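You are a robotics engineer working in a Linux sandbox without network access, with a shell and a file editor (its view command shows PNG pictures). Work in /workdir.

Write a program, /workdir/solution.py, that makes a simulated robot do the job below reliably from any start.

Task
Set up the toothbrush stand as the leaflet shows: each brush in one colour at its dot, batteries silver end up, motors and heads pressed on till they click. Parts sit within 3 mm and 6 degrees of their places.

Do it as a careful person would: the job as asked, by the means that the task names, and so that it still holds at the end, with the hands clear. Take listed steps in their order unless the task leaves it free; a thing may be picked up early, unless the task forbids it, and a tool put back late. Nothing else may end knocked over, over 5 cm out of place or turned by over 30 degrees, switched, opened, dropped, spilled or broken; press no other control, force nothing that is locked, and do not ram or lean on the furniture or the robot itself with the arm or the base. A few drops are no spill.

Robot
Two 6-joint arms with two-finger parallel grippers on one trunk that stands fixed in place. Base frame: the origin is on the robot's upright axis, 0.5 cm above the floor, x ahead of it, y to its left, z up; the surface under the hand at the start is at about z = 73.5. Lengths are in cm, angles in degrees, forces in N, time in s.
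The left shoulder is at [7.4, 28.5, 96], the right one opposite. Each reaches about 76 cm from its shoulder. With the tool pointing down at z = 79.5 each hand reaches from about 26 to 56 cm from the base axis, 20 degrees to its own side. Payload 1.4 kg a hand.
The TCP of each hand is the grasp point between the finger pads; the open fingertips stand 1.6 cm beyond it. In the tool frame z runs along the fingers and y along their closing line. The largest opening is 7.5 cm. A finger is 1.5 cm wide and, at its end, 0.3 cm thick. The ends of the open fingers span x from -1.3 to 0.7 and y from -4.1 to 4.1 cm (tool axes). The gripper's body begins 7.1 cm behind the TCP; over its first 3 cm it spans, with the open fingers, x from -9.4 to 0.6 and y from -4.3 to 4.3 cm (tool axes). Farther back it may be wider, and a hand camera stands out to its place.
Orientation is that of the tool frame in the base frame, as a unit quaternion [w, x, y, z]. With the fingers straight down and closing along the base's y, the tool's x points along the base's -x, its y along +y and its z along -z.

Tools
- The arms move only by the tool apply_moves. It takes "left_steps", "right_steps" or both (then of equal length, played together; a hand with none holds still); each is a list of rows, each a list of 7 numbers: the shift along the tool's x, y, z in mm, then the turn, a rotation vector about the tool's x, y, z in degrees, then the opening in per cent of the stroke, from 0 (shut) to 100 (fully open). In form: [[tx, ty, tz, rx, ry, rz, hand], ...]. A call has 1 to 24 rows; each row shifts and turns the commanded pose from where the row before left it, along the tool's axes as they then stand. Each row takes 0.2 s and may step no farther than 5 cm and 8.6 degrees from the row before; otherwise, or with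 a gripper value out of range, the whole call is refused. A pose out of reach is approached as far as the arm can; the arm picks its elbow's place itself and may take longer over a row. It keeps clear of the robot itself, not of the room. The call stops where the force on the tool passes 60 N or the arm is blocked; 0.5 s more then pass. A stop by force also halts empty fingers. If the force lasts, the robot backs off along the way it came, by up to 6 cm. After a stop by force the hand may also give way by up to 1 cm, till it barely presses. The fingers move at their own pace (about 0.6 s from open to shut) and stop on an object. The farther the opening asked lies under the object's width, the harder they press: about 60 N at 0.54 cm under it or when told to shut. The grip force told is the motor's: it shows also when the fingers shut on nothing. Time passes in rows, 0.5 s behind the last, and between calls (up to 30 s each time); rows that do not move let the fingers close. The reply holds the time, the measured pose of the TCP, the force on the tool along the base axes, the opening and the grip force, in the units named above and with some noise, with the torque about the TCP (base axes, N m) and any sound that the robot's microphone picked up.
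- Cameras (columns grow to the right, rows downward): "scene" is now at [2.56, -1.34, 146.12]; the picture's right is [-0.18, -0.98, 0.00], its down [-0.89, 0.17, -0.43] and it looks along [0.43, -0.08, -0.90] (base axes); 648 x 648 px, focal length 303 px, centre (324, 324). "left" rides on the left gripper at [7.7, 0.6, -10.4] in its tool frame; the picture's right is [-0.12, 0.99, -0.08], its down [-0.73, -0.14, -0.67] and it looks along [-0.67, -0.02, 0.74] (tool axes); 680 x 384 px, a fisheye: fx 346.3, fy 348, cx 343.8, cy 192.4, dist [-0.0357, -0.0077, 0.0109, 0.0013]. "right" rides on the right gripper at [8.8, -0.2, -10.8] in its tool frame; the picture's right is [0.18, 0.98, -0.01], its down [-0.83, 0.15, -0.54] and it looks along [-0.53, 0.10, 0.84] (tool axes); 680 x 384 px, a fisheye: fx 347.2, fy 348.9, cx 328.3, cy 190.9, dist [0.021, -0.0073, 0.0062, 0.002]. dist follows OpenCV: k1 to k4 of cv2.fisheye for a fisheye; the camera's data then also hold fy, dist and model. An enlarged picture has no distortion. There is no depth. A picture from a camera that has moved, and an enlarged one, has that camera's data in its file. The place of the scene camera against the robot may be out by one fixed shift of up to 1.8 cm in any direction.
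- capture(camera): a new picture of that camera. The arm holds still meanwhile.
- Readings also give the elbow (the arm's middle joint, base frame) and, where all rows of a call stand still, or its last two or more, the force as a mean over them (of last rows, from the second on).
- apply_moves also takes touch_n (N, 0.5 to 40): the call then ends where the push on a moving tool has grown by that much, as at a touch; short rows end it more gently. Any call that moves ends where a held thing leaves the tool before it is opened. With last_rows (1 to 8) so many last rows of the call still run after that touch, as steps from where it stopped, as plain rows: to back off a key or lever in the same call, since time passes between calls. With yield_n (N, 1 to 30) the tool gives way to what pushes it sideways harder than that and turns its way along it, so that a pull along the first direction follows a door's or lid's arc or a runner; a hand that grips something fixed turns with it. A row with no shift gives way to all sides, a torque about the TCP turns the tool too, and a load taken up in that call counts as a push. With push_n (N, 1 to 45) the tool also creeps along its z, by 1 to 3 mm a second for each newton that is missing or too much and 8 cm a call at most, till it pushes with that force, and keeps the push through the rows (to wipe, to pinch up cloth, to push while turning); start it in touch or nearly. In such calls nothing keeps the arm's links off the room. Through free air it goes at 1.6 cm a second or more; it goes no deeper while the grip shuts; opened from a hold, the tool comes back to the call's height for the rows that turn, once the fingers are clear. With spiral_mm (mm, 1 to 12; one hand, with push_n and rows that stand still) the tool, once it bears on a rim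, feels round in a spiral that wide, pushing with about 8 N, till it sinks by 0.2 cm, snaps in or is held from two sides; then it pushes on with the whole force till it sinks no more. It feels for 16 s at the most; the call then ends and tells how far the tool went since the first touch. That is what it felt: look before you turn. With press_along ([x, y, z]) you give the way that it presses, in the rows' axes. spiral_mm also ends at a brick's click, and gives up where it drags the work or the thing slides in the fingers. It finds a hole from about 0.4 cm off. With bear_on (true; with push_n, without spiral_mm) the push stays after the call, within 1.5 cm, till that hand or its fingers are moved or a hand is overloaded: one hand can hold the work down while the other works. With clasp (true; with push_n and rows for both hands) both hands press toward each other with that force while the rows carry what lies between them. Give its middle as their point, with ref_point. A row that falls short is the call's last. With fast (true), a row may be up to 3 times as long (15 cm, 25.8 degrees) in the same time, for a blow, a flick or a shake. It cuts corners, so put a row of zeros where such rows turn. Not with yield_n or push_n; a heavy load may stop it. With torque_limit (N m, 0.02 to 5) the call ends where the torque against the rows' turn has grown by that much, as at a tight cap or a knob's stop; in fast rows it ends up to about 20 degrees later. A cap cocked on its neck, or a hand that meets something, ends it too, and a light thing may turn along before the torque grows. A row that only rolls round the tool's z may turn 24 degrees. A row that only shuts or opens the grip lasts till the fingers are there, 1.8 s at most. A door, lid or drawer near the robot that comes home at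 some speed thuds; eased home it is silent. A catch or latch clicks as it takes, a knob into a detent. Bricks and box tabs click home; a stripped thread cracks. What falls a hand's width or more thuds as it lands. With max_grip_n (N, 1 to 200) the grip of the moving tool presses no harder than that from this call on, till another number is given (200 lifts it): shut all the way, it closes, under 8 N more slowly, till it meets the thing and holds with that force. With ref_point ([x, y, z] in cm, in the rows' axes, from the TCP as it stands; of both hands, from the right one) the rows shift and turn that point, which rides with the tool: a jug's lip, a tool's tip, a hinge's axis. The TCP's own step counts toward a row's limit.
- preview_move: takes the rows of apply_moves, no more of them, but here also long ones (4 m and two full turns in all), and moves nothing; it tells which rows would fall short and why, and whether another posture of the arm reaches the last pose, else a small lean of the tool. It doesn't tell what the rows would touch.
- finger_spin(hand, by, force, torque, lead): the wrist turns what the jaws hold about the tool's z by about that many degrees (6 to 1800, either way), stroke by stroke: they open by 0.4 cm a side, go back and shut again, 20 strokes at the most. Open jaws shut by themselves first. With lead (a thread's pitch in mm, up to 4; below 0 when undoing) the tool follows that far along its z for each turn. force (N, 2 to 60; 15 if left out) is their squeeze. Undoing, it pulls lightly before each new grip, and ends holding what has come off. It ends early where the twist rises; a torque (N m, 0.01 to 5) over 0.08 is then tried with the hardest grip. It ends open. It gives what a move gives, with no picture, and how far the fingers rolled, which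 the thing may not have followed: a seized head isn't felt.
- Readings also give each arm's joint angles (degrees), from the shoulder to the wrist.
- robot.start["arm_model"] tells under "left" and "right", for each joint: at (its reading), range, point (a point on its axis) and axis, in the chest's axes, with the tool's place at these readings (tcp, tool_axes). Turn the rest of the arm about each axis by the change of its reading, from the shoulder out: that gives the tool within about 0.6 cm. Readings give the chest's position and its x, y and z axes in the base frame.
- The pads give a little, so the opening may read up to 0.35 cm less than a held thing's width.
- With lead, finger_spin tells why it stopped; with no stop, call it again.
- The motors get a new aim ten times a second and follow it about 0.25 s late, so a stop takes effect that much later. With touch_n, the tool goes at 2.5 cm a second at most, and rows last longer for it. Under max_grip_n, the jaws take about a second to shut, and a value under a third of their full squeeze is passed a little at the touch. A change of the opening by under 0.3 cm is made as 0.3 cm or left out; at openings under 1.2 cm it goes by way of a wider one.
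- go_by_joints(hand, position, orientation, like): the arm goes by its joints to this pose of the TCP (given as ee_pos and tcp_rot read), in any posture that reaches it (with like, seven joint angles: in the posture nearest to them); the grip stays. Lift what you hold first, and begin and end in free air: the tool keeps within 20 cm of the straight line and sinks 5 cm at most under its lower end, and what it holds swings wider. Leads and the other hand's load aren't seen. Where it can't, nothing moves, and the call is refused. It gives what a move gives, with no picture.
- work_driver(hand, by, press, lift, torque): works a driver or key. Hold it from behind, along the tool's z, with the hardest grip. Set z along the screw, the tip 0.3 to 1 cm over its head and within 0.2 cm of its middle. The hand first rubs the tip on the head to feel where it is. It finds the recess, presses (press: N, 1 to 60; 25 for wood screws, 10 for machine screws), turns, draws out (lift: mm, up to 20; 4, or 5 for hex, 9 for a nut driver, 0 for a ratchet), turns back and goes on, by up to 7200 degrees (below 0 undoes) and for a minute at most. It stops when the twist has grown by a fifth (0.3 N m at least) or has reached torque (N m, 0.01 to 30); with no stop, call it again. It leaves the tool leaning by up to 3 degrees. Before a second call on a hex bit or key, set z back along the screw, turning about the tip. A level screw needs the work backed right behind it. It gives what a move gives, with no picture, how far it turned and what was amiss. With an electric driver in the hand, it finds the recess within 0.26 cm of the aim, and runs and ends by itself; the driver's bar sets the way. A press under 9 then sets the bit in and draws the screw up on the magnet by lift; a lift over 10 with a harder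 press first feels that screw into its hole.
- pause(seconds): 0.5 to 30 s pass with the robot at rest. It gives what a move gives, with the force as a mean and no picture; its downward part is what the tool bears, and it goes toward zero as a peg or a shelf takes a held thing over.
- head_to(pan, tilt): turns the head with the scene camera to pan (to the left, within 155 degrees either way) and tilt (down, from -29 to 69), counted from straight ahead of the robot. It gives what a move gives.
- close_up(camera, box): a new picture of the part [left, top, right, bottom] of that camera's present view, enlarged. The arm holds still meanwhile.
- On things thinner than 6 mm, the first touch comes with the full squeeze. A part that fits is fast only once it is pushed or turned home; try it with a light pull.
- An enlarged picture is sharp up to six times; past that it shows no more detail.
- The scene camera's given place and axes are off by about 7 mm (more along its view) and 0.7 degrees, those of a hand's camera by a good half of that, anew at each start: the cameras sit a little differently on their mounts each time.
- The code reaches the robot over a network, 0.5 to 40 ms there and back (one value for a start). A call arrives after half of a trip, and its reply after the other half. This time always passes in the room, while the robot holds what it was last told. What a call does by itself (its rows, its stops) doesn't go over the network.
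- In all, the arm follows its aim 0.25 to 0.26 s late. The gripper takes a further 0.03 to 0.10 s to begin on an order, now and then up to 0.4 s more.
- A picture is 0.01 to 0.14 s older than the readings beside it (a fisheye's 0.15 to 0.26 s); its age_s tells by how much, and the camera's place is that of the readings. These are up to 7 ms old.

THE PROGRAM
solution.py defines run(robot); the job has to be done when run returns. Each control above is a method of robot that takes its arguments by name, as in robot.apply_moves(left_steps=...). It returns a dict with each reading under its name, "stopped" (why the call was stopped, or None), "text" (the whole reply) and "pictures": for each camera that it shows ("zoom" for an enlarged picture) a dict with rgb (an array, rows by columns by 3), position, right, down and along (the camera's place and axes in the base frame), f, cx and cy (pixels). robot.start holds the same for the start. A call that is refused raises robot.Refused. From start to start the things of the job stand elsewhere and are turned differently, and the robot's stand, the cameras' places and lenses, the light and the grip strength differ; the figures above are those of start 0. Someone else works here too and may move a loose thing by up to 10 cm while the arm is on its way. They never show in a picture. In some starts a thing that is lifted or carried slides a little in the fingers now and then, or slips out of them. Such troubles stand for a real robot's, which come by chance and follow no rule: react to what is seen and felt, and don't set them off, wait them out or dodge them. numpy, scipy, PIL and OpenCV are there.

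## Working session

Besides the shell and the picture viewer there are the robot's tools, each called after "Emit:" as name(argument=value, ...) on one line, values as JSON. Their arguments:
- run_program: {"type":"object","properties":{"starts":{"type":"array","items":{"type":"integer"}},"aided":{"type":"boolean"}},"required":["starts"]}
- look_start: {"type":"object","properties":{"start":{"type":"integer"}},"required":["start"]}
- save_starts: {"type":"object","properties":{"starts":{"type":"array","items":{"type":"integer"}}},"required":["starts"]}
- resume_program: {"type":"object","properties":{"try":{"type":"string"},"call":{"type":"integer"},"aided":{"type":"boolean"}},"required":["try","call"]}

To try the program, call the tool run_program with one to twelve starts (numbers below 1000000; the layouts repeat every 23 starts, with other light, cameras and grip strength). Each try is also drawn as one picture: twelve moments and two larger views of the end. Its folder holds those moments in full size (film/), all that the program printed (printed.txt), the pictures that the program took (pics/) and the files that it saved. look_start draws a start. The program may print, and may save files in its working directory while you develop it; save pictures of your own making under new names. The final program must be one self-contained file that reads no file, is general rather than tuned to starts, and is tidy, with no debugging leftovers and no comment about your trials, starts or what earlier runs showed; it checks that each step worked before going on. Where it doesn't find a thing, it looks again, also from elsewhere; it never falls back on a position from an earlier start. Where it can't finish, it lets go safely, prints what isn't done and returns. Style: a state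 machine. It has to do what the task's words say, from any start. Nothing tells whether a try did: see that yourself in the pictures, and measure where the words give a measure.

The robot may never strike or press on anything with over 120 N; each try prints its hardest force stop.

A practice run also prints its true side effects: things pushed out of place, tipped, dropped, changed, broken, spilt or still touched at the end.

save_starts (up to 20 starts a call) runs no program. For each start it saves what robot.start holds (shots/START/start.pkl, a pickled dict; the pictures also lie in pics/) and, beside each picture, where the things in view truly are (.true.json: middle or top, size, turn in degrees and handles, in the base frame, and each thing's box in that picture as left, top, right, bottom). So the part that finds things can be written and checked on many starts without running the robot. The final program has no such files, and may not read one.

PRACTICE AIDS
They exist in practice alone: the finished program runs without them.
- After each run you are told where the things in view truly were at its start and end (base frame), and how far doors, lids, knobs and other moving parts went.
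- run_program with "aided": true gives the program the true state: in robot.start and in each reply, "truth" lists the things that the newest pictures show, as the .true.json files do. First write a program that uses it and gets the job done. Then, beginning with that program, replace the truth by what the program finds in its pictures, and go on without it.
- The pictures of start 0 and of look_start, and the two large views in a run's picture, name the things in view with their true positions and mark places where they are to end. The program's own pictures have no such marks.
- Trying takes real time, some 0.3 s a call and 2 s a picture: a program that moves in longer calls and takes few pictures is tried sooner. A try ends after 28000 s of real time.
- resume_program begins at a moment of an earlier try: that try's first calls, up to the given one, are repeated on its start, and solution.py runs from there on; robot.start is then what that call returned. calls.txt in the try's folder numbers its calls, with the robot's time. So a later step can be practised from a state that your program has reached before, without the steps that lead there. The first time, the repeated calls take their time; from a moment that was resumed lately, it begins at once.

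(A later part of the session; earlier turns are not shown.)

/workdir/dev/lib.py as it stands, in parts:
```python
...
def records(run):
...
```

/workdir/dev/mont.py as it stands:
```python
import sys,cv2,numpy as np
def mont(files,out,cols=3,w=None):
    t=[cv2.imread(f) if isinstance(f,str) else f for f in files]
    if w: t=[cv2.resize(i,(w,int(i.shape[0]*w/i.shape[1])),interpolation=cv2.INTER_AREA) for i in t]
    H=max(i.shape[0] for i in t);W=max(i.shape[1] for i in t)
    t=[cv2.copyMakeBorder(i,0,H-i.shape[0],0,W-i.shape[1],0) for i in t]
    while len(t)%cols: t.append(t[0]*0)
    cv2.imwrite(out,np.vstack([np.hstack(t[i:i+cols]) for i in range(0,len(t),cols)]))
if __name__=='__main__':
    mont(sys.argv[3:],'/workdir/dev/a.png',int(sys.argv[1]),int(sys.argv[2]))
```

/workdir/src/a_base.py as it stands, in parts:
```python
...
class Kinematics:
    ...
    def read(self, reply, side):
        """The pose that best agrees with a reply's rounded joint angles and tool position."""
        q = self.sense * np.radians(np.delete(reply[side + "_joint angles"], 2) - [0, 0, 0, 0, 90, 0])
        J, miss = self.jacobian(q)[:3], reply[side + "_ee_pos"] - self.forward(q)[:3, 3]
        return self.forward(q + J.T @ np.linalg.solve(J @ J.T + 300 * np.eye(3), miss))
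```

```bash
cd /workdir && cat src/f_see.py src/g_find.py; cat dev/lg.sh; cat dev/lib.py
```

```text
# ---------------------------------------------------------- finding things

VIVID = ("red", "green", "blue", "teal", "yellow")
WIDE_STAGES = ((3, 10), (2, 8), (2, 6), (2, 4), (1, 3), (1, 2))


def paint_map(view):
    """For each pixel the vivid paint that it plainly shows, and the one that it may show; 0 stands for none."""
    if view.paints is None:
        tones = cv2.GaussianBlur(tone(LINEAR)[view.rgb], (0, 0), 0.9)
        light = tones.mean(2)
        hue = tones - light[..., None]
        plain = (light > np.percentile(light[::4, ::4], 30)) & (np.linalg.norm(hue, axis=2) < 0.4)
        hue -= np.median(np.vstack([hue[::4, ::4][plain[::4, ::4]], np.zeros(3)]), axis=0)
        ids = np.array([PAINT_ID[c] for c in VIVID])
        likeness = hue @ unit(PAINT_HUE[ids]).T.astype(np.float32)
        best = likeness.argmax(2)
        enough = 0.12 + 0.19 * np.linalg.norm(PAINT_HUE[ids], axis=1)
        view.paints = np.uint8([np.where(likeness.max(2) > share * enough[best], ids[best], 0) for share in (1, 0.45)])
    return view.paints


def blobs(mask, least=12):
    """The pixels (column, row) of each patch in a mask."""
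    _, labels, stats, _ = cv2.connectedComponentsWithStats(mask.astype(np.uint8))
    return [np.argwhere(labels[y:y + h, x:x + w] == i)[:, ::-1] + [x, y]
            for i, (x, y, w, h, area) in enumerate(stats) if i and area >= least]


def find_stand(view):
    """Tries the stand on each pair of coloured dots. Returns how many edges bear out the best try, and the stand."""
    dots, tries = [], []
    for colour in COLOURS:
        for pixels in blobs(paint_map(view)[0] == PAINT_ID[colour]):
            flat = view.on_level(pixels, TABLE + PLATE_TOP)
            small, large = 2 * np.sqrt(np.abs(np.linalg.eigvalsh(np.cov(flat[:, :2].T))))
            if 0.3 < small and large < min(1.25, 2.2 * small):
                dots.append((colour, flat.mean(0)))
    for ((ca, a), (cb, b)), (i, j) in itertools.product(itertools.permutations(dots, 2), ((0, 1), (1, 2), (0, 2))):
        scale = norm(b - a) / (SOCKET_X[j] - SOCKET_X[i])
        if ca != cb and 0.75 < scale < 1.25:
            colours = [next(c for c in COLOURS if c not in (ca, cb))] * 3
            colours[i], colours[j] = ca, cb
            pose = frame(about(2, bearing(b - a)), a) @ frame(p=-scale * np.array([SOCKET_X[i], DOT_Y, PLATE_TOP]))
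            stand = Stand(colours, pose, scale)
            outline = Outline(view, stand, view.screens, 8, 2)
            tries.append((best_shift([outline], 2, 2)[1] * min(len(outline.P), 100), stand))
    given, best = view.pose, (0, None)
    for _, stand in sorted(tries, key=lambda t: -t[0])[:4]:
        fit = Fit().loosen(view, leeway(2, 4)).watch(view, [stand], view.screens).solve(WIDE_STAGES)
        merit = (fit.share(stand) - 0.5) * fit.support[id(stand)][0]
        view.pose, best = given, max(best, (merit, stand), key=lambda found: found[0])
    return best


def sight_stand(view, stand, others=(), reach=45):
    """Sets the view's pose by the stand. Returns how well that pins it down, or None where it doesn't."""
    given = view.pose
    if view.inside(view.project(stand.point([[x, 0, top] for x, _, _, top in RINGS]))).sum() >= 3:
        aim_view(view, [stand], [*view.screens, *others], reach, 3)
        fit = Fit().loosen(view, leeway(2, 6), given).watch(view, [stand], [*view.screens, *others]).solve(WIDE_STAGES)
        log('sight', fit.support[id(stand)], difference(view.pose, given) / np.repeat([1, DEG], 3))  #DBG
        if fit.share(stand) > 0.5 and fit.support[id(stand)][0] > 60:
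            return fit.spread(view)
    view.pose = given
    return None


def fix_mount(arm, views):
    """Finds where the hand's camera really sits, from the fingers in its pictures."""
    found = []
    for view in views:
        seen = View(arm.lens | {"rgb": view.rgb}, view.mount)
        fingers, palm = Body(view.own.shapes[:4], np.eye(4)), Body(view.own.shapes[4:5], np.eye(4))
        aim_view(seen, [fingers], [palm], 30, 3)
        fit = Fit().loosen(seen, leeway(0.4, 0.12), view.mount).watch(seen, [fingers], [palm])
        share = fit.solve(((3, 14), *WIDE_STAGES)).share(fingers)
        found.append((share, difference(seen.pose, view.mount)))
    top = max(share for share, _ in found)
    fix = np.median([x for share, x in found if share > 0.8 * top], axis=0)
    log('mount', arm.side, np.array([share for share, _ in found]), fix / np.repeat([1, DEG], 3))  #DBG
    arm.mount_fix = nudged(arm.mount, fix) @ inv(arm.mount)


def carry(T, point):
    """How a point and its axes move when the frame T shifts (cm) and turns (degrees) along its own axes."""
    R = T[:3, :3]
    return np.block([[R, np.cross(R.T, point - T[:3, 3]).T * DEG], [0 * R, R * DEG]])


class Calibration:
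    """Works out both arms' joint errors, and the stand's place and size, from sightings of the stand."""

    def __init__(self, arms, stand):
        self.arms, self.stand, self.sightings = arms, stand, []

    def add(self, view, reach):
        spread = sight_stand(view, self.stand, reach=reach)
        if spread is not None:
            seen = inv(self.stand.pose) @ view.pose
            seen[:3, 3] /= self.stand.scale
            weight = np.linalg.inv(3 * spread + np.linalg.inv(leeway(0.05, 0.1)))
            self.sightings.append((view.arm, view.joints, view.slack, view.mount, seen, weight))

    def solve(self):
        stand, n = self.stand, len(ERROR_MEAN)
        x = np.r_[self.arms[0].errors, self.arms[1].errors, stand.pose[:3, 3], bearing(stand.pose[:3, 0]), stand.scale]
        mean = np.r_[ERROR_MEAN, ERROR_MEAN, x[-5:-3], TABLE, x[-2], 0.97]
        prior = np.diag(np.r_[ERROR_SIZE, ERROR_SIZE, 10, 10, 1, 1, 0.05] ** -2.0)
        for trust in (1e4, 1e3, 100, 30, 20, 20):
            H, g = prior.copy(), prior @ (mean - x)
            for arm, q, slack, mount, seen, weight in self.sightings:
                tool = arm.model(q, slack)
                modelled = tool @ arm.mount_fix @ mount
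                measured = stand.pose @ frame(seen[:3, :3], seen[:3, 3] * stand.scale)
                eye, lever = modelled[:3, 3], measured[:3, 3] - stand.pose[:3, 3]
                J = np.zeros((6, len(x)))
                own = J[:, n * self.arms.index(arm):]
                own[:, :18] = arm.kin.jacobian(q, eye) @ arm.error_terms(q, slack)
                own[:, 18:n] = np.c_[carry(tool, eye), carry(frame(p=arm.kin.base), eye)]
                J[:3, -5:-2], J[:, -2], J[:3, -1] = -np.eye(3), -np.r_[np.cross(UP, lever), UP], -lever / stand.scale
                miss = difference(measured, modelled)
                W = weight / (1 + miss @ weight @ miss / trust)
                H, g = H + J.T @ W @ J, g + J.T @ W @ miss
            x = x + np.linalg.solve(H, g)
            for i, arm in enumerate(self.arms):
                arm.set_errors(x[n * i:n * i + n])
            stand.pose, stand.scale = frame(about(2, x[-2]), x[-5:-2]), x[-1]
        log('calibration', len(self.sightings), x[-5:-2], x[-2] / DEG, '%.3f' % x[-1], 'sd', np.sqrt(np.diag(np.linalg.inv(H)))[-5:] * [1, 1, 1, 57, 100], x[:6], x[n:n + 6])  #DBG


# ------------------------------------------------------ finding loose parts

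def open_map(view):
    """The pixels that the robot doesn't hide."""
    if view.open is None:
        step = max(4, round(view.f[0] / 90))
        uv = np.stack(np.meshgrid(*(np.arange(step / 2, n, step) for n in view.size)), -1)
        hidden = np.isfinite(cast(view.screens, view.eye, view.rays(uv.reshape(-1, 2)))[0]).reshape(uv.shape[:2])
        view.open = cv2.resize(cv2.dilate(hidden.astype(np.float32), np.ones((3, 3))), tuple(view.size)) < 0.5
    return view.open


def colour_masks(view, colour):
    """The pixels that plainly show a colour, and those that may."""
    if colour != "black":
        return paint_map(view) == PAINT_ID[colour]
    if view.dark is None:
        light = cv2.GaussianBlur(tone(LINEAR)[view.rgb.max(2)], (0, 0), 0.9)
        small = cv2.resize(light, None, fx=90 / view.f[0], fy=90 / view.f[0], interpolation=cv2.INTER_AREA)
        ground = cv2.resize(cv2.morphologyEx(small, cv2.MORPH_CLOSE, np.ones((13, 13))), tuple(view.size))
        view.dark = np.array([light < ground - 0.6, light < ground - 0.42]) & (paint_map(view)[0] == 0) & open_map(view)
    return view.dark


def lying(part, middle, course):
    """The pose of a part on its side, with its top pointing along course."""
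    R = about(2, course) @ about(1, 90 * DEG) @ about(2, 90 * DEG if part.kind is TUBE else 0)
    return frame(R, middle - part.scale * part.kind.patch * R[:, 2])


class Patch:
    """The pixels of one colour around a line of sight, as seen square on."""
    HALF = 40

    def __init__(self, view, colour, point, width):
        self.eye, self.axes = view.eye, turn_onto(UP, point - view.eye)
        self.step = width / norm(point - view.eye) / (2 * self.HALF)
        ticks = np.arange(-self.HALF, self.HALF + 1) * self.step
        grid = np.stack([*np.meshgrid(ticks, ticks), np.ones((len(ticks),) * 2)], -1)
        uv = view.project(view.eye + grid @ self.axes.T).astype(np.float32)
        self.mask, faint, seen = (cv2.remap(m.view(np.uint8), uv, None, cv2.INTER_NEAREST)
                                  for m in (*colour_masks(view, colour), open_map(view)))
        self.seen = seen | self.mask
        self.faint = cv2.morphologyEx(faint & self.seen, cv2.MORPH_CLOSE, np.ones((3, 3)))

    def lay(self, part, slack):
        """Slides the part, level, by up to slack cells, to cover the colour best. Returns the overlap, 0 to 1."""
        image = np.zeros_like(self.mask)
        lumps = [((part.point(P) - self.eye) @ self.axes, paint) for s in part.shapes for P, paint in s.lumps]
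        for P, paint in sorted(lumps, key=lambda lump: -lump[0][:, 2].mean()):
            outline = cv2.convexHull(np.int32(16 * (P[:, :2] / P[:, 2:] / self.step + self.HALF)))
            cv2.fillConvexPoly(image, outline, int(paint), shift=4)
        image = image[slack:-slack, slack:-slack]
        own = np.uint8(image == PAINT_ID[part.colour])
        rim = cv2.dilate(np.uint8(image > 0), np.ones((7, 7))) - own
        hit, spill, shown = (cv2.matchTemplate(a, b, cv2.TM_CCORR)
                             for a, b in ((self.faint, own), (self.mask, rim), (self.seen, own)))
        overlap = hit / (np.maximum(shown, 0.75 * own.sum()) + spill + 4)
        row, column = np.unravel_index(overlap.argmax(), overlap.shape)
        middle = part.point(part.kind.patch * UP)
        now = (middle - self.eye) @ self.axes
        ray = self.axes @ (now / now[2] + self.step * np.array([column - slack, row - slack, 0]))
        part.pose = shifted(part.pose, self.eye + ray * (middle - self.eye)[2] / min(ray[2], -0.05) - middle)
        return float(overlap.max())


def resting(part, sideways, upward=0.1):
    """The leeway of a part that rests on a level top."""
    return leeway([sideways, sideways, upward], [0.3, 0.3, 15]) if part.upright else leeway([sideways, sideways, upward], [2, 2, 10])


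def glimpses(view, colour, stand, others, on_table):
    """The parts of one colour that a view seems to show, each with a merit from 0 to 1."""
    table, scale, found = stand.pose[2, 3], stand.scale, []
    for pixels in sorted(blobs(colour_masks(view, colour)[0]), key=len, reverse=True)[:25]:
        uv = pixels.mean(0)
        for kind in KINDS_OF[colour]:
            point = view.on_level(uv, table + kind.patch)
            size = len(pixels) * view.pixel_size(point) ** 2 / (2 * kind.radius * kind.length)
            if not (0.08 < size < 2.2 and view.rays(uv)[2] < -0.3 and on_table(point)):
                continue
            part, patch = Part(kind, colour, None, scale), Patch(view, colour, point, 2.1 * kind.length)
            foot = table + scale * HOLDER_TOP * (kind is HEAD)
            spot = view.on_level(uv, foot + scale * kind.patch) * [1, 1, 0] + foot * UP
            for poses in ([frame(about(2, a * DEG), spot) for a in range(0, 180, 20 if kind is TUBE else 180)],
                          [lying(part, view.on_level(uv, table + scale * kind.radius), a * DEG) for a in range(0, 360, 24)]):
                part, tries = copy.copy(part), []
                for part.pose in poses:
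                    tries.append((patch.lay(part, 12), part.pose))
                part.pose = max(tries, key=lambda t: t[0])[1]
                overlap = patch.lay(part, 3)
                if overlap > 0.5:
                    fit = Fit().loosen(part, resting(part, 0.5)).watch(view, [part], [*view.screens, *others])
                    found.append((overlap * fit.solve(narrowing(view, point, 0.55, 3)).share(part), part))
                    part.share, part.overlap = fit.share(part), overlap  #DBG
    return found


LEAFLET_WIDTH, LEAFLET_LEAN = 44, 36 * DEG


def find_leaflet(views, stand):
    """The middle of the leaflet's foot, with x pointing behind it: a long bright edge on the table with print over it."""
    cell, half, heights = 0.5, 110, (0, 6, 13, 20)
    ticks = np.arange(-half, half + 1) * cell
    plane = np.stack([*np.meshgrid(ticks, ticks), np.zeros((len(ticks),) * 2)], -1) + stand.pose[:3, 3]
    sums, counts = np.zeros((2, len(heights) + 1, *plane.shape[:2]), np.float32)
    for view in views:
        light = tone(view.level(1).mean(2))
        ink = cv2.morphologyEx(light, cv2.MORPH_BLACKHAT, np.ones((9, 9))) > 0.12
        ink = np.minimum(cv2.GaussianBlur(np.float32(ink), (0, 0), view.f[0] / 30) * 7, 1)
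        usable = np.uint8(open_map(view) & (cv2.erode(view.rgb.min(2), np.ones((9, 9))) < 235))
        for i, height in enumerate(heights):
            uv = view.project(plane + height * UP).astype(np.float32)
            seen = cv2.erode(cv2.remap(usable, uv, None, cv2.INTER_NEAREST), np.ones((5, 5)))
            flat = cv2.remap(ink if i else light, uv, None, cv2.INTER_LINEAR)
            if i:
                sums[i + 1], counts[i + 1] = sums[i + 1] + flat * seen, counts[i + 1] + seen
            else:
                slope = np.array(np.gradient(cv2.GaussianBlur(flat, (0, 0), 1.0))[::-1])
                sums[:2], counts[:2] = sums[:2] + seen * slope / (np.hypot(*slope) + 0.03), counts[:2] + seen
    maps = sums / (counts + 1)
    maps[:2, (np.abs(stand.local(plane)[..., :2]) < (17, 9)).all(2)] = 0
    best = (0.08, None)
    for course in np.arange(-80, 81, 1.5) * DEG:
        T = frame(about(2, course), stand.pose[:3, 3])
        at = np.float32((plane - T[:3, 3]) @ T[:2, :3].T / cell + half)
        turned = [cv2.blur(cv2.remap(m, at, None, cv2.INTER_LINEAR), (1, int(LEAFLET_WIDTH / cell))) for m in maps]
        printed = [np.roll(m, -round(h * math.tan(LEAFLET_LEAN) / cell), 1) for m, h in zip(turned[2:], heights[1:])]
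        score = (turned[0] * T[0, 0] + turned[1] * T[1, 0]) * np.prod(np.abs(printed), 0) ** (1 / len(printed))
        score[np.abs(ticks) < 28, :half + int(6 / cell)] = 0
        row, column = np.unravel_index(score.argmax(), score.shape)
        best = max(best, (score.max(), T @ frame(p=[ticks[column], ticks[row], 0])), key=lambda found: found[0])
    log('leaflet', best[0], None if best[1] is None else (best[1][:2, 3], bearing(best[1][:, 0]) / DEG))  #DBG
    return best[1]


def shows(view, part, others):
    """Whether the part's colour is where it should be in a view: True, False, or None if the view can't tell."""
    points = part.point(np.outer(part.kind.patch * np.array([0.5, 0.8, 1.2, 1.5]), UP))
    uv, away = view.project(points), np.linalg.norm(points - view.eye, axis=1)
    if not view.inside(uv, 8).all() or view.pixel_size(points[0]) > 0.17 or abs(unit(points[0] - view.eye) @ part.axis) > 0.95:
        return None
    u, v = uv.round().astype(int).T
    if not open_map(view)[v, u].all() or (cast(others, view.eye, unit(points - view.eye))[0] < away).any():
        return None
    r = math.ceil(0.8 / view.pixel_size(points[0]))
    mask = colour_masks(view, part.colour)[1]
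    return sum(mask[max(b - r, 0):b + r, max(a - r, 0):a + r].any() for a, b in zip(u, v)) >= 2


def census(views, wanted, known, stand, leaflet, shoulders):
    """Looks in some views for the wanted parts, and sets those that it finds where it finds them."""
    def on_table(p):
        if leaflet is not None:
            eye, at = apply(inv(leaflet), [view.eye, p])
            before, behind = np.array([eye, at]) @ [1, 0, -math.tan(LEAFLET_LEAN)]
            crossing = eye + (at - eye) * before / (before - behind)
            if at[0] > 0 and before < 0 and abs(crossing[1]) < LEAFLET_WIDTH / 2:
                return False
        return p[0] > -12 and min(norm((p - s)[:2]) for s in shoulders) < 85

    def clash(a, b):
        return norm((a.middle - b.middle)[:2]) < 0.9 * (a.kind.radius + b.kind.radius) + 0.3

    others, groups = [stand, *known], []
    for view, colour in itertools.product(views, {part.colour for part in wanted}):
        for merit, part in glimpses(view, colour, stand, others, on_table):
            groups.append((merit - (0.25 if part.upright or part.kind is MOTOR else 0.33), part, view))
    rated = []
    for merit, part, view in groups:
        same = [(m, p, v) for m, p, v in groups if (p.kind, p.colour) == (part.kind, part.colour) and m > 0
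                and norm(p.middle - part.middle) < 0.9 + 0.5 * part.kind.radius and p.axis @ part.axis > 0.85]
        if same and merit >= max(m for m, _, _ in same):
            score = sum(max([m for m, _, w in same if w is v] or [0]) for v in views)
            score -= 0.3 * [shows(v, part, others) for v in views].count(False)
            weights = [m / v.pixel_size(p.middle) ** 2 * unit(p.middle - v.eye)[2] ** 2 for m, p, v in same]
            rated.append((score, part, np.average([p.middle for _, p, _ in same], 0, weights)))
    taken = list(known)
    for score, found, middle in sorted(rated, key=lambda r: -r[0]):
        found.pose = shifted(found.pose, middle - found.middle)
        part = next((p for p in wanted if p not in taken and (p.kind, p.colour) == (found.kind, found.colour)), None)
        free = not any(clash(found, other) for other in taken)
        if score > 0.1 and free: log('census', found, score, found.middle, found.upright, part is not None)  #DBG
        if score > 0.15 and part and free:
            part.pose, part.scale, part.state = found.pose, found.scale, "loose"
            taken.append(part)
#!/bin/bash
# lg.sh RUN FROM COUNT [exclude-regex]
sed -n "/$2/,\$p" /workdir/runs/$1/log.txt | grep -v "moved before\|${4:-^zzz}" | tr -s ' ' | sed 's/\[ /[/g; s/ \]/]/g; s/\b0\.\([0-9]\)/.\1/g; s/ real=.*//' | cut -c1-170 | head -$3
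import pickle,json,glob,sys,time,os
for _f in sorted(glob.glob('/workdir/src/*.py')): exec(compile(open(_f).read(),_f,'exec'))
sys.path.insert(0,'/workdir/dev')
from mont import mont
DBG['file']=sys.stdout
def quiet(): DBG['file']=open('/dev/null','w')
def draw(view,bodies,others=(),z=1,col=(0,255,255),sp=5):
    im=cv2.resize(view.rgb[:,:,::-1],None,fx=z,fy=z,interpolation=cv2.INTER_CUBIC).copy()
    for b in bodies:
        o=Outline(view,b,[x for x in (*bodies,*others) if x is not b],sp)
        for u in view.project(o.P): cv2.circle(im,tuple(int(x) for x in np.round(((u+.5)*z-.5)*16)),12,col,-1,cv2.LINE_AA,4)
    return im
def records(run):
    out=[]
    with open(run+'/rec.pkl','rb') as f:
        while True:
            try: out.append(pickle.load(f))
            except EOFError: break
    fs=sorted((f for f in glob.glob(run+'/pics/*.png') if not os.path.basename(f).startswith('000_')),key=lambda f:int(os.path.basename(f).split('_')[0]))
    es=[e for e in out[1:] if e['r'] and e['r']['pictures']]
    for e,f in zip(es,fs[len(fs)-len(es):]): e['file']=f
    return out
class End(BaseException): pass
class Replay:
    class Refused(Exception): pass
    def __init__(s,run):
        s.replay=True; s.run=run; s.L=records(run); s.i=0; s.start=s.full(s.L[0])
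    def full(s,e):
        r=dict(e['r']); r['pictures']={c:dict(p,rgb=cv2.imread(e.get('file') or '%s/pics/000_%s.png'%(s.run,c))[:,:,::-1].copy()) for c,p in r['pictures'].items()}; return r
    def __getattr__(s,name):
        def call(**k):
            s.i+=1
            if s.i>=len(s.L) or s.L[s.i]['name']!=name: raise End(s.i,name)
            if s.L[s.i]['r'] is None: raise s.Refused()
            return s.full(s.L[s.i])
        return call
def truth(start):
    T={}
    for c in('scene','left','right'):
        for t in json.load(open(f'/workdir/shots/{start%23}/pics/000_{c}.true.json'))['things']:
            if 'centre' in t: T[t['name']+(str(round(t['centre'][1])) if t['name']=='battery' else '')]=t
    return T
def shape_ba(items,build,par,names,iters=3,reach=2,prior=None):
    """items: (view, body, others, info); frees each body's pose and the named parameters"""
    for it in range(iters):
        base=build(par); pert=[build({**par,n:par[n]+1e-5}) for n in names]
        H=np.eye(len(names))*4.0; g=np.zeros(len(names)); keep=[]; res=[]
        for v,b,oth,info in items:
            b.shapes=base
            o=Outline(v,b,oth,4.0,1.3)
            if len(o.P)<10: continue
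            step=4.0*v.pixel_size(b.point(b.shapes[0].middle))
            off,pw=o.match(1,reach); pk=range(len(off)),(pw**2/(1+(off/(.4*reach))**2)**1.5).argmax(1); off,pw=off[pk],pw[pk]; G=o.gradient(); P0=b.edges(v.eye,step)[0]
            cols=[]
            for s in pert:
                P1=Body(s,b.pose,b.scale).edges(v.eye,step)[0]
                cols.append(((P1-P0)[o.index]*G).sum(1)/1e-5 if P1.shape==P0.shape and np.abs(P1-P0).max()<1e-3 else None)
            if any(c is None for c in cols): continue
            A=np.array(cols).T; J=np.c_[G,np.cross(o.P-b.pose[:3,3],G)]
            w=pw/(1+(off/(0.4*reach))**2)**1.5
            Hi=np.linalg.inv((J.T*w)@J+info); C=(A.T*w)@J
            H+=(A.T*w)@A-C@Hi@C.T; g+=(A.T*w)@off-C@Hi@((J.T*w)@off)
            keep.append((b,Hi,J,w,off,A)); res.append(off[pw>.3])
        d=np.linalg.solve(H,g)
        for n,x in zip(names,d): par[n]+=x
        for b,Hi,J,w,off,A in keep: b.pose=nudged(b.pose,Hi@((J.T*w)@(off-A@d)))
    sd=np.sqrt(np.diag(np.linalg.inv(H)))
    print(len(keep),'med res %.2f'%np.median(np.abs(np.concatenate(res))),' '.join('%s=%.3f(%.3f)'%(n,par[n],s) for n,s in zip(names,sd)))
    base=build(par)
    for v,b,_,_ in items: b.shapes=base
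View.open=None
def true_parts(start):
    out=[]
    for n,t in truth(start).items():
        for k in (HANDLE,BATTERY,MOTOR,HEAD,TUBE,BEAKER):
            if k.name in t['name']:
                c='black' if k is BATTERY else t['name'].split()[0]
                out.append((k,c,np.array(t['centre']),t['yaw'],t['tilt']))
    return out
View.dark=None
_recs={}
def at(run,n):
    """the job at the picture call n, and the view of that call"""
    run=run if run.startswith('/') else glob.glob('/workdir/runs/'+run)[0]
    if run not in _recs: _recs[run]={e['n']:e for e in records(run)}
    job=restore(run+'/ck/v_%d.pkl'%n); e=_recs[run][n]
    arm=job.arms[e['k']['camera']=='right']
    pic=dict(list(e['r']['pictures'].values())[0],rgb=cv2.imread(e['file'])[:,:,::-1].copy())
    return job,HandView(pic,arm)
def show(*a): pass
def tile(ims,cols,w):
    ims=[cv2.resize(i,(w,w*i.shape[0]//i.shape[1]),interpolation=cv2.INTER_AREA) for i in ims]; h=max(i.shape[0] for i in ims)
    ims=[np.pad(i,((0,h-i.shape[0]),(0,0),(0,0))) for i in ims]; ims+=[ims[0]*0]*(-len(ims)%cols)
    cv2.imwrite('/workdir/dev/a.png',np.vstack([np.hstack(ims[i:i+cols]) for i in range(0,len(ims),cols)]))
U=np.repeat([1,DEG],3)
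def moves(run,job,side):
    """(n, aim joints, read joints, reply) for each move of an arm"""
    arm=job.arms[side=='right']; aim=arm.aim; out=[]
    for e in records(run):
        if e['name']=='go_by_joints' and e['k']['hand']==side:
            w,x,y,z=e['k']['orientation']; aim=frame(Rotation.from_quat([x,y,z,w]).as_matrix(),e['k']['position'])
        elif e['name']=='apply_moves' and side+'_steps' in e['k']:
            for r in e['k'][side+'_steps']: aim=aim@frame(rot(np.radians(r[3:6])),np.array(r[:3])/10)
        else: continue
        out.append((e['n'],arm.kin.inverse(aim)[0],arm.kin.inverse(read_pose(e['r'],side))[0],e['r']))
    return out
def read_pose(reply, side):
    w, x, y, z = reply[side + "_tcp_rot"]
    return frame(Rotation.from_quat([x, y, z, w]).as_matrix(), reply[side + "_ee_pos"])
```

```bash
cd /workdir && grep -n "== \(APPROACH\|INSERT\|PRESS\|RECOVER\)\|TROUBLE\|REPLY" runs/017_start6/log.txt | cut -c1-150 | sed 's/ real=.*//' | head -90; cat runs/017_start10/log.txt | tail -32 | cut -c1-200
```

```text
73:[57] == APPROACH blue handle t=116
110:[91] == INSERT blue handle t=183
120:[98] == APPROACH red handle t=194
135:[114] == INSERT red handle t=215
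144:[120] == APPROACH green handle t=225
173:[145] == INSERT green handle t=255
183:[152] == APPROACH battery t=266
212:[173] == INSERT battery t=295
237:[190] == INSERT battery t=312
275:[222] == INSERT battery t=342
290:[236] == INSERT battery t=358
310:[257] == INSERT battery t=380
322:[264] == APPROACH battery t=391
354:[288] == INSERT battery t=419
386:[310] == INSERT battery t=440
396:[316] == APPROACH battery t=449
432:[343] == INSERT battery t=483
465:[370] == INSERT battery t=509
477:[377] == APPROACH blue motor t=520
482:[385] TROUBLE the blue motor isn't between the fingers
483:[385] == RECOVER blue motor t=535
487:[388] == APPROACH red motor t=541
516:[418] == INSERT red motor t=579
527:[424] == APPROACH red motor t=588
538:[432] == PRESS red motor t=605
550:[444] REPLY None ['heard: snap']
565:[452] == APPROACH green motor t=629
597:[498] == INSERT green motor t=684
609:[506] == INSERT green motor t=694
620:[515] == INSERT green motor t=705
631:[526] == INSERT green motor t=717
648:[537] == INSERT green motor t=728
670:[562] == INSERT green motor t=753
699:[591] == INSERT green motor t=780
718:[601] == INSERT green motor t=791
725:[605] TROUBLE the green motor doesn't go in
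726:[605] == RECOVER green motor t=797
759:[649] == INSERT green motor t=838
778:[672] == INSERT green motor t=861
811:[722] == INSERT green motor t=909
843:[772] == INSERT green motor t=956
875:[810] == INSERT green motor t=992
903:[851] == INSERT green motor t=1032
925:[876] == INSERT green motor t=1058
938:[890] == INSERT green motor t=1073
945:[894] TROUBLE the green motor doesn't go in
946:[894] == RECOVER green motor t=1080
973:[927] == INSERT green motor t=1111
1007:[956] == INSERT green motor t=1138
1025:[971] == INSERT green motor t=1154
1044:[988] == INSERT green motor t=1171
1077:[1032] == INSERT green motor t=1212
1110:[1082] == INSERT green motor t=1260
1135:[1099] == INSERT green motor t=1277
1170:[1140] == INSERT green motor t=1315
1177:[1144] TROUBLE the green motor doesn't go in
1178:[1144] == RECOVER green motor t=1321
1201:[1166] == INSERT green motor t=1342
1225:[1185] == INSERT green motor t=1360
1244:[1196] == INSERT green motor t=1372
1262:[1209] == INSERT green motor t=1386
1287:[1226] == INSERT green motor t=1402
1320:[1271] == INSERT green motor t=1446
1349:[1295] == INSERT green motor t=1468
1361:[1306] == INSERT green motor t=1481
1368:[1310] TROUBLE the green motor doesn't go in
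1369:[1310] == RECOVER green motor t=1486
1387:[1324] == INSERT green motor t=1500
1406:[1336] == INSERT green motor t=1512
1435:[1366] == INSERT green motor t=1541
1458:[1380] == INSERT green motor t=1555
1481:[1394] == INSERT green motor t=1569
1515:[1441] == INSERT green motor t=1615
1528:[1453] == INSERT green motor t=1628
1546:[1465] == INSERT green motor t=1640
1554:[1469] TROUBLE the green motor doesn't go in
[42] sight [202 233] [-0.51  0.    1.48  1.07  0.5   0.59]
[42] sight [342 372] [-0.52 -3.03  1.42  0.8  -0.97  0.8 ]
[42] sight [356 384] [-0.65 -2.84  1.62  0.28 -0.8   0.78]
[42] sight [283 328] [-1.3  -2.64  2.03  0.27 -0.52  0.42]
[42] sight [253 288] [-1.2  -3.47  1.59  0.82 -0.72  0.47]
[42] sight [215 261] [-0.86 -3.67  1.3   1.16 -0.81  0.58]
[42] calibration 9 [39.1  10.13 73.16] -84.51 0.946 sd [0.38 0.31 0.32 0.34 0.46] [ 0.01  0.26 -0.17  1.24 -1.46 -1.57] [ 0.01  0.3  -0.21  0.36 -0.71 -1.46]
[42] sight [263 279] [-0.25 -0.2   0.17  0.42 -0.35  0.12]
[42] sight [385 432] [ 0.05  0.03  0.04  0.04  0.09 -0.07]
[42] sight [384 416] [-0.   -0.   -0.06 -0.09 -0.01  0.01]
[42] sight [239 277] [-0.04  0.09 -0.2  -0.18 -0.22 -0.04]
[42] sight [333 356] [-0.2  -0.07 -0.15  0.11 -0.49  0.1 ]
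[42] sight [356 384] [-0.18  0.03 -0.08 -0.02 -0.28  0.03]
[42] sight [284 328] [-0.14  0.22  0.19 -0.33 -0.1  -0.2 ]
[42] sight [253 288] [-0.05 -0.04  0.06  0.04  0.07 -0.17]
[42] sight [230 272] [ 0.02 -0.24  0.16  0.11  0.3  -0.  ]
[42] calibration 9 [39.08 10.14 73.15] -84.48 0.945 sd [0.38 0.31 0.31 0.34 0.45] [-0.    0.26 -0.16  1.25 -1.48 -1.62] [ 0.03  0.33 -0.22  0.33 -0.72 -1.47]
[44] sight [411 490] [-0.07 -0.47  0.38  0.78  0.35  0.54]
[44] TROUBLE no free way for the arm
[44] == RECOVER  t=84 real=50
[44] Traceback (most recent call last):
  File "solution.py", line 2299, in debug_run
    try: job.run()
         ~~~~~~~^^
  File "solution.py", line 1873, in run
    self.state = getattr(self, self.state.name.lower())()
                 ~~~~~~~~~~~~~~~~~~~~~~~~~~~~~~~~~~~~~~^^
  File "solution.py", line 2164, in recover
    arm = self.leg.arm
          ^^^^^^^^^^^^
AttributeError: 'NoneType' object has no attribute 'arm'
```

```bash
cd /workdir && bash dev/lg.sh 017_start6 '^\[377\]' 140 'creep'
```

```text
[377] stand 548 827 [0. -.08 -.05 .02 .04 .05]
[377] column [.04 .04] .87
[377] check battery .93 [.01 .01 .11 -.25 -.14 -.01]
[377] == CHOOSE battery t=520
[377] leg blue motor left cost 4.08 g -45.00 [-.1 0. 1.1] 0 [45.16 5.84 81.29]
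[377] == APPROACH blue motor t=520
[380] loose blue motor .87 .95 [-.07 .04 .32 .01 -.05 -.36]
[380] == GRASP blue motor t=529
[384] poise 3 [3, 4] [-.01 -.03] .02 fold 83.39
[385] loose blue motor .68 .41 [-2.38 -.26 -.02 .02 -.23 -.67]
[385] TROUBLE the blue motor isn't between the fingers
[385] == RECOVER blue motor t=535
[388] == CHOOSE blue motor t=541
[388] leg red motor left cost 4.09 g -45.00 [-.1 0. 1.1] 1 [45.27 -.07 81.29]
[388] == APPROACH red motor t=541
[390] loose red motor .87 .98 [-.01 0. .3 -.02 .04 .02]
[390] == GRASP red motor t=543
[392] poise 1 [3, 4] [.04 -.04] -.41 fold 121.37
[394] loose red motor .77 .93 [-.02 -0. .09 .1 -.17 -.06]
[394] grasp miss [-.2 -.03 -.16] gap 5.97
[396] closed 2.69 2.77 58.10
[397] == CARRY red motor t=553
[400] stand 527 647 [-.08 -.12 .07 .03 -.24 -.03]
[400] column [-0. .03] .30 .00
[401] held red motor .82 [-.01 -0. .12 -.04 .27 -.03]
[401] == ALIGN red motor t=562
[410] poise 7 [3, 4] [-0. .02] 1.10 fold 62.74
[411] stand 1019 1158 [.1 .07 -.16 .33 .09 .19]
[411] column [.01 .01] .98 .00
[411] held red motor .81 [.04 -.02 .01 .04 .61 .07]
[411] poised [.1 .2] .98 tilt [-1.27 .25]
[413] poise 2 [3, 4] [-0. .02] .62 fold 62.74
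[414] stand 1045 1169 [-.06 -.04 -.05 -.16 .13 -.09]
[414] column [0. 0.] 1.00 .00
[414] held red motor .82 [-.02 .01 -.04 -.03 -.8 -.03]
[414] poised [-.13 -.11] .58 tilt [.54 1.52]
[417] poise 3 [3, 4] [0. .02] .71 fold 62.71
[418] stand 1037 1162 [-.05 -.05 .05 -.03 -.27 -.03]
[418] column [-0. .01] .80 .00
[418] held red motor .78 [.05 -.03 .04 .17 .87 .2]
[418] poised [.07 .02] .77 tilt [-.81 .64]
[418] == INSERT red motor t=579
[419] dipped [-.06 .18 -.64] [.13 1.57 -.47 .01 -.09 .22]
[420] sunk [.1 -.03 .16] tilt [-.56 -.2] [.19 1.83 .98 -1.52 1.2 .26] [-.27 -.58 3.63]
[420] == RELEASE red motor t=583
[423] == CHECK red motor t=588
[424] stand 626 773 [-.01 -.06 -.09 -.01 .2 -.05]
[424] column [0. 0.] .00 .00
[424] check red motor .91 [-.05 .03 .24 .99 .53 0.]
[424] == CHOOSE red motor t=588
[424] leg red motor right cost 2.30 g 15.00 [-.4 0. .3] 1 [45.27 -.02 81.29]
[424] == APPROACH red motor t=588
[427] stand 554 735 [-.15 .03 .24 -.44 -.02 -.06]
[427] column [.02 -.05] .83 .00 .73
[427] == GRASP red motor t=597
[429] poise 1 [3, 4] [.02 -.11] .15 fold 45.55
[430] stand 693 1002 [.02 .08 -.06 -.05 .06 -.05]
[430] column [.01 -.03] .71 .00 .84
[430] grasp miss [.04 .07 .07] gap 5.97
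[432] closed 2.66 2.77 58.20
[432] == PRESS red motor t=605
[433] press 3 [.07 -.1 -.15 -.12 -.12 -.36] [.62 1.09 4.8] 2.66
[434] press 6 [.02 -.08 -.22 -.19 -.06 -.3] [.29 .37 7.56] 2.66
[435] press 9 [.06 -.16 -.27 -.21 -.02 -.39] [-.14 .26 10.21] 2.66
[436] press 12 [.04 -.18 -.35 -.27 .06 -.41] [.35 .78 14.33] 2.66
[437] press 15 [0. -.19 -.41 -.41 .1 -.38] [-1.35 -1.02 16.91] 2.66
[438] press 18 [-.01 -.21 -.47 -.46 .17 -.39] [-3.13 -2.3 20.19] 2.66
[439] press 21 [-0. -.22 -.51 -.61 .37 -.4] [-2.84 -1.54 22.84] 2.66
[440] press 24 [-.17 -.34 -.71 -.92 .64 -.38] [-2.05 -1.38 25.42] 2.66
[441] press 27 [-.29 -.46 -1.15 -1.26 1.09 -.4] [.45 1.13 28.01] 2.66
[442] press 30 [-.33 -.47 -1.25 -1.33 1.18 -.38] [1.82 1.47 29.96] 2.66
[443] press 33 [-.35 -.48 -1.3 -1.35 1.21 -.39] [3.74 2.43 33.83] 2.66
[444] REPLY None ['heard: snap']
[444] press 36 [-.41 -.57 -1.43 -1.39 1.26 -.41] [3.75 2.71 36.07] 2.66
[445] press 39 [-.42 -.61 -1.49 -1.46 1.31 -.34] [3.55 3.01 38.46] 2.66
[446] press 42 [-.53 -.65 -1.56 -1.66 1.48 -.4] [-.05 .02 39.44] 2.66
[447] press 45 [-.54 -.68 -1.6 -1.7 1.52 -.4] [1.19 .87 42.25] 2.66
[448] press 48 [-.58 -.71 -1.66 -1.79 1.63 -.4] [-1.14 -.58 44.41] 2.66
[448] == RELEASE red motor t=624
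[451] == CHECK red motor t=629
[452] stand 523 674 [-.06 -0. -.04 .21 -.04 .13]
[452] column [-.01 .04] .95 .00
[452] check red motor .87 [0. -.05 .13 .42 .13 -.01]
[452] == CHOOSE red motor t=629
[452] leg green motor left cost 4.05 g 55.00 [-.1 0. 1.1] 2 [45.32 -5.96 81.29]
[452] == APPROACH green motor t=629
[455] loose green motor .94 .89 [-.16 -.13 .29 -.08 .02 -1.22]
[455] == GRASP green motor t=638
[464] poise 7 [3, 4] [.46 .02] .46 fold 52.31
[466] loose green motor .91 .98 [-.01 .24 -.01 -.16 .03 .25]
[466] grasp miss [-.06 -.68 .21] gap 5.97
[467] poise 1 [3, 4] [-0. .1] .54 fold 52.34
[469] loose green motor .88 .97 [.01 .02 -.02 -.12 .02 .03]
[469] grasp miss [-.26 -.21 .2] gap 5.97
[471] closed 2.69 2.77 57.90
[472] == CARRY green motor t=657
[475] stand 713 1158 [-.09 -.33 .06 .35 .27 .51]
[475] column [.22 -.14] .76 .40
[476] held green motor .93 [-.1 -.01 .02 -.19 -.33 .29]
[476] == ALIGN green motor t=664
[482] poise 5 [3, 4] [0. .02] .71 fold 92.86
[483] stand 329 493 [-.02 .14 .03 .06 .5 .04]
[483] column [-.01 .01] .88 .47
[483] held green motor .92 [.05 .03 -.02 -.06 .35 .05]
[483] poised [-.03 .19] .58 tilt [-.67 -.34]
[488] poise 5 [3, 4] [-.02 -.02] .64 fold 92.89
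[489] stand 316 484 [.03 .02 .06 0. .25 -.27]
[489] column [-.01 .01] .89 .47
[489] held green motor .92 [-0. -.02 0. .05 -.19 -.05]
[489] poised [-.03 -.1] .64 tilt [-.55 .34]
[497] poise 7 [3, 4] [-.04 -.03] .66 fold 92.85
[498] stand 337 491 [.1 .1 .01 .06 .09 -.14]
[498] column [-0. 0.] .95 .47
[498] held green motor .93 [-.01 .01 -.01 .03 .11 -.05]
[498] poised [.05 .04] .64 tilt [-.5 .03]
[498] == INSERT green motor t=684
[499] dipped [.07 .03 -.05] [.03 1.95 -.28 -.17 -.2 .16]
[500] dipped [.22 -.1 -.03] [.04 2.47 -.31 .44 -.09 .15]
[501] stand 197 390 [-.05 .08 .14 .33 .03 -.07]
[501] column [.02 -.01] .72 .00
[501] held green motor .90 [-.02 -.02 -0. -.01 .17 .04]
[501] on the rim [.15 -.04 .09]
[502] == ALIGN green motor t=690
[505] poise 2 [3, 4] [-.01 .02] .83 fold 93.74
[506] stand 151 484 [-.01 .02 -.06 -.2 .14 -.02]
[506] held green motor .89 [-.02 0. .01 .05 -.34 -.07]
[506] poised [0. .02] .84 tilt [-1.06 .95]
[506] == INSERT green motor t=694
[507] dipped [.23 -.22 .16] [.08 1.86 -.26 .37 -.2 .16]
[508] dipped [.35 -.35 .15] [.06 2.65 -.23 .29 -.08 .15]
[509] stand 151 441 [-.35 .04 .03 .39 .11 -.28]
[509] held green motor .94 [.01 .01 .04 .03 -.11 -.05]
[509] on the rim [.38 -.35 .12]
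[510] == ALIGN green motor t=700
[514] poise 3 [3, 4] [.01 .03] .07 fold 93.51
[515] stand 100 395 [-.06 .05 -.03 -.59 .06 .07]
[515] held green motor .91 [-0. -0. -.03 -.02 .09 .04]
[515] poised [-.02 .03] .09 tilt [.08 -.05]
[515] == INSERT green motor t=705
[516] dipped [-.05 -.05 .13] [.07 1.97 -.25 .13 -.2 .16]
```

```bash
cd /workdir && cd runs/017_start6/ov && python3 /workdir/dev/mont.py 4 480 380.jpg 385.jpg 418.jpg 452.jpg 475.jpg 498.jpg 501.jpg 509.jpg
```

```text
(no output)
```

View /workdir/dev/a.png

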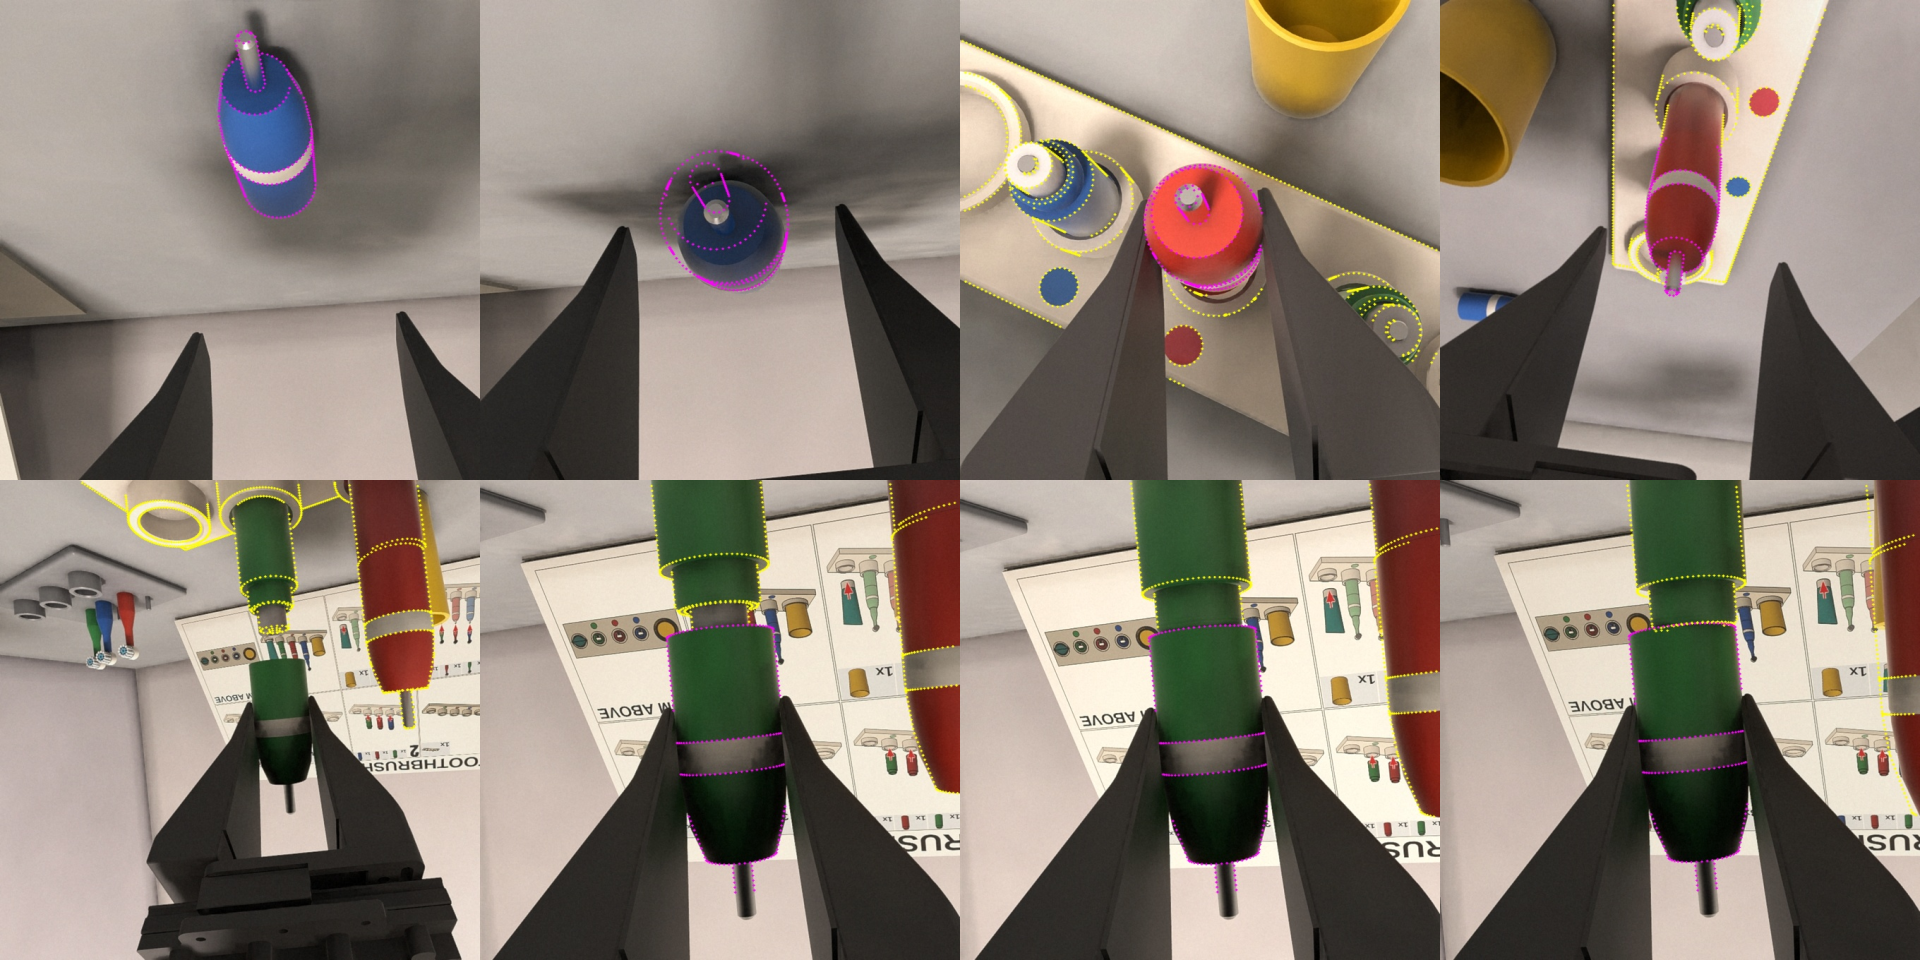

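```bash
cd /workdir && cat dev/ba.py dev/t33.py; python3 - <<'E'
exec(open('/workdir/dev/lib.py').read())
R=records('/workdir/runs/017_start6')
e=[e for e in R if e['n']==498][0]
print(e['r'].keys()); print(json.dumps(e['r'].get('truth'))[:1500])
E
```

```text
exec(open('/workdir/dev/lib.py').read())
quiet()
def gather(kind,runs,every=1,states=('APPROACH','GRASP','CARRY','INSERT')):
    items=[]
    for run in [r for g in runs for r in sorted(glob.glob('/workdir/runs/'+g))]:
        ns=sorted(int(f.split('v_')[1][:-4]) for f in glob.glob(run+'/ck/v_*.pkl')); last=None; cnt=0
        for n in ns:
            job=restore(run+'/ck/v_%d.pkl'%n)
            if not job.leg or job.leg.part.kind is not kind or job.state.name not in states: continue
            cnt=cnt+1 if job.state.name==last else 0; last=job.state.name
            if cnt>1 or (last=='CARRY' and cnt==0): continue
            job,v=at(run,n); p=job.leg.part; p.shapes=kind.shapes(p.colour); oth=[*v.screens,*job.bodies(p)]
            if p.state=='loose' and not track_loose(v,p,job.bodies(p)): continue
            f=Fit().loosen(p,leeway(1,1)).watch(v,[p],oth).solve(narrowing(v,p.middle,.3))
            if f.share(p)>.6: items.append((v,p,oth,leeway(1,[.5,.5,5])))
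    return items[::every]
def fit_shapes(items,build,par,names):
    for it in range(3):
        H=np.eye(len(names))*25.0; g=np.zeros(len(names)); keep=[]; res=[]
        for v,b,oth,info in items:
            b.shapes=build(par,b.colour); o=Outline(v,b,oth,4.0,1.3)
            if len(o.P)<10: continue
            step=4.0*v.pixel_size(b.point(b.shapes[0].middle))
            off,pw=o.match(1,3); pk=range(len(off)),(pw**2/(1+(off/1.5)**2)**1.5).argmax(1); off,pw=off[pk],pw[pk]
            G=o.gradient(); P0=b.edges(v.eye,step)[0]
            Ps=[Body(build({**par,n:par[n]+1e-5},b.colour),b.pose,b.scale).edges(v.eye,step)[0] for n in names]
            if any(P.shape!=P0.shape or np.abs(P-P0).max()>1e-2 for P in Ps): continue
            A=np.array([((P-P0)[o.index]*G).sum(1)/1e-5 for P in Ps]).T; J=np.c_[G,np.cross(o.P-b.pose[:3,3],G)]
            w=pw/(1+(off/1.2)**2)**1.5; Hi=np.linalg.inv((J.T*w)@J+info); C=(A.T*w)@J
            H+=(A.T*w)@A-C@Hi@C.T; g+=(A.T*w)@off-C@Hi@((J.T*w)@off); keep.append((b,Hi,J,w,off,A)); res.append(off[pw>.3])
        d=np.linalg.solve(H,g)
        for n,x in zip(names,d): par[n]+=x
        for b,Hi,J,w,off,A in keep: b.pose=nudged(b.pose,Hi@((J.T*w)@(off-A@d)))
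    print(len(keep),'med res %.2f'%np.median(np.abs(np.concatenate(res))),' '.join('%s=%.3f(%.3f)'%(n,par[n],s) for n,s in zip(names,np.sqrt(np.diag(np.linalg.inv(H))))))
def lathe(text):
    return lambda par,c: [Lathe(eval(text,dict(par,c=c)))]
exec(open('/workdir/dev/ba.py').read())
it=gather(HANDLE,['013*']); par=dict(f=.15,s=6.2,n=1.07,k=7.05,t=1.0,m=.85,R=1.35,R0=1.35)
for i in range(2): fit_shapes(it,lathe('[(0,0,c),(1.25,0,c),(R0,f,c),(R,s,c),(n,s,c),(n,k,c),(t,7.2,c),(m,7.2,c),(.76,3.2,c),(0,3.2,c)]'),par,'s n k t m R R0'.split())
it=gather(BATTERY,['013*']); par=dict(R=.7,s=3.6,R2=.705,h=4.9,t=.665,n=.275,m=.245)
for i in range(2): fit_shapes(it,lathe('[(0,0,c),(.66,0,c),(R,.04,c),(R,s,"silver"),(R2,h-.04,"silver"),(t,h,"steel"),(n,h,"silver"),(n,5.02,"silver"),(m,5.05,"steel"),(0,5.05,c)]'),par,list(par))
dict_keys(['stopped', 'text', '2.40 times; it has an f, cx and cy of its own', 'truth', 'pictures'])
[{"name": "toothbrush stand", "centre": [44.9, 0.6, 75.6], "size": [30.9, 9.8, 4.3], "yaw": -89.0, "tilt": 0, "foot_top_z": [73.5, 77.8]}, {"name": "blue brush handle", "centre": [45.1, 5.2, 78.8], "size": [2.8, 2.8, 7.4], "yaw": 153.0, "tilt": 0, "foot_top_z": [75.1, 82.5]}, {"name": "battery", "centre": [45.3, -6.5, 81.2], "size": [1.5, 1.5, 5.2], "yaw": 172.0, "tilt": 0, "foot_top_z": [78.6, 83.8]}, {"name": "red brush handle", "centre": [45.2, -0.7, 78.8], "size": [2.8, 2.8, 7.4], "yaw": 125.0, "tilt": 0, "foot_top_z": [75.1, 82.5]}, {"name": "battery", "centre": [45.1, 5.2, 81.2], "size": [1.5, 1.5, 5.2], "yaw": 168.0, "tilt": 0, "foot_top_z": [78.6, 83.8]}, {"name": "green brush handle", "centre": [45.2, -6.5, 78.8], "size": [2.8, 2.8, 7.4], "yaw": -139.0, "tilt": 0, "foot_top_z": [75.1, 82.5]}, {"name": "battery", "centre": [45.3, -0.6, 81.2], "size": [1.5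, 1.5, 5.2], "yaw": -100.0, "tilt": 0, "foot_top_z": [78.6, 83.8]}, {"name": "yellow rinsing beaker", "centre": [55.6, -0.2, 77.9], "size": [5.9, 5.9, 8.8], "yaw": -4.0, "tilt": 0, "foot_top_z": [73.4, 82.3]}, {"name": "teal toothpaste tube", "centre": [45.0, -37.4, 79.4], "size": [4.8, 3.4, 11.9], "yaw": -35.0, "tilt": 0, "foot_top_z": [73.4, 85.4]}, {"name": "blue brush motor", "centre": [60.4, 25.0, 74.8], "size": [2.8, 2.8, 7.4], "yaw": 96.0, "tilt": 91, "foot_top_z": [73.1, 76.5]}, {"name": "blue brush head", "centre": [54.8, -29.5, 77.5], "size": [1.5, 1.8, 6.5], "yaw": -99.0, "tilt": 0, "foot_top_z": [74.3, 80.
```

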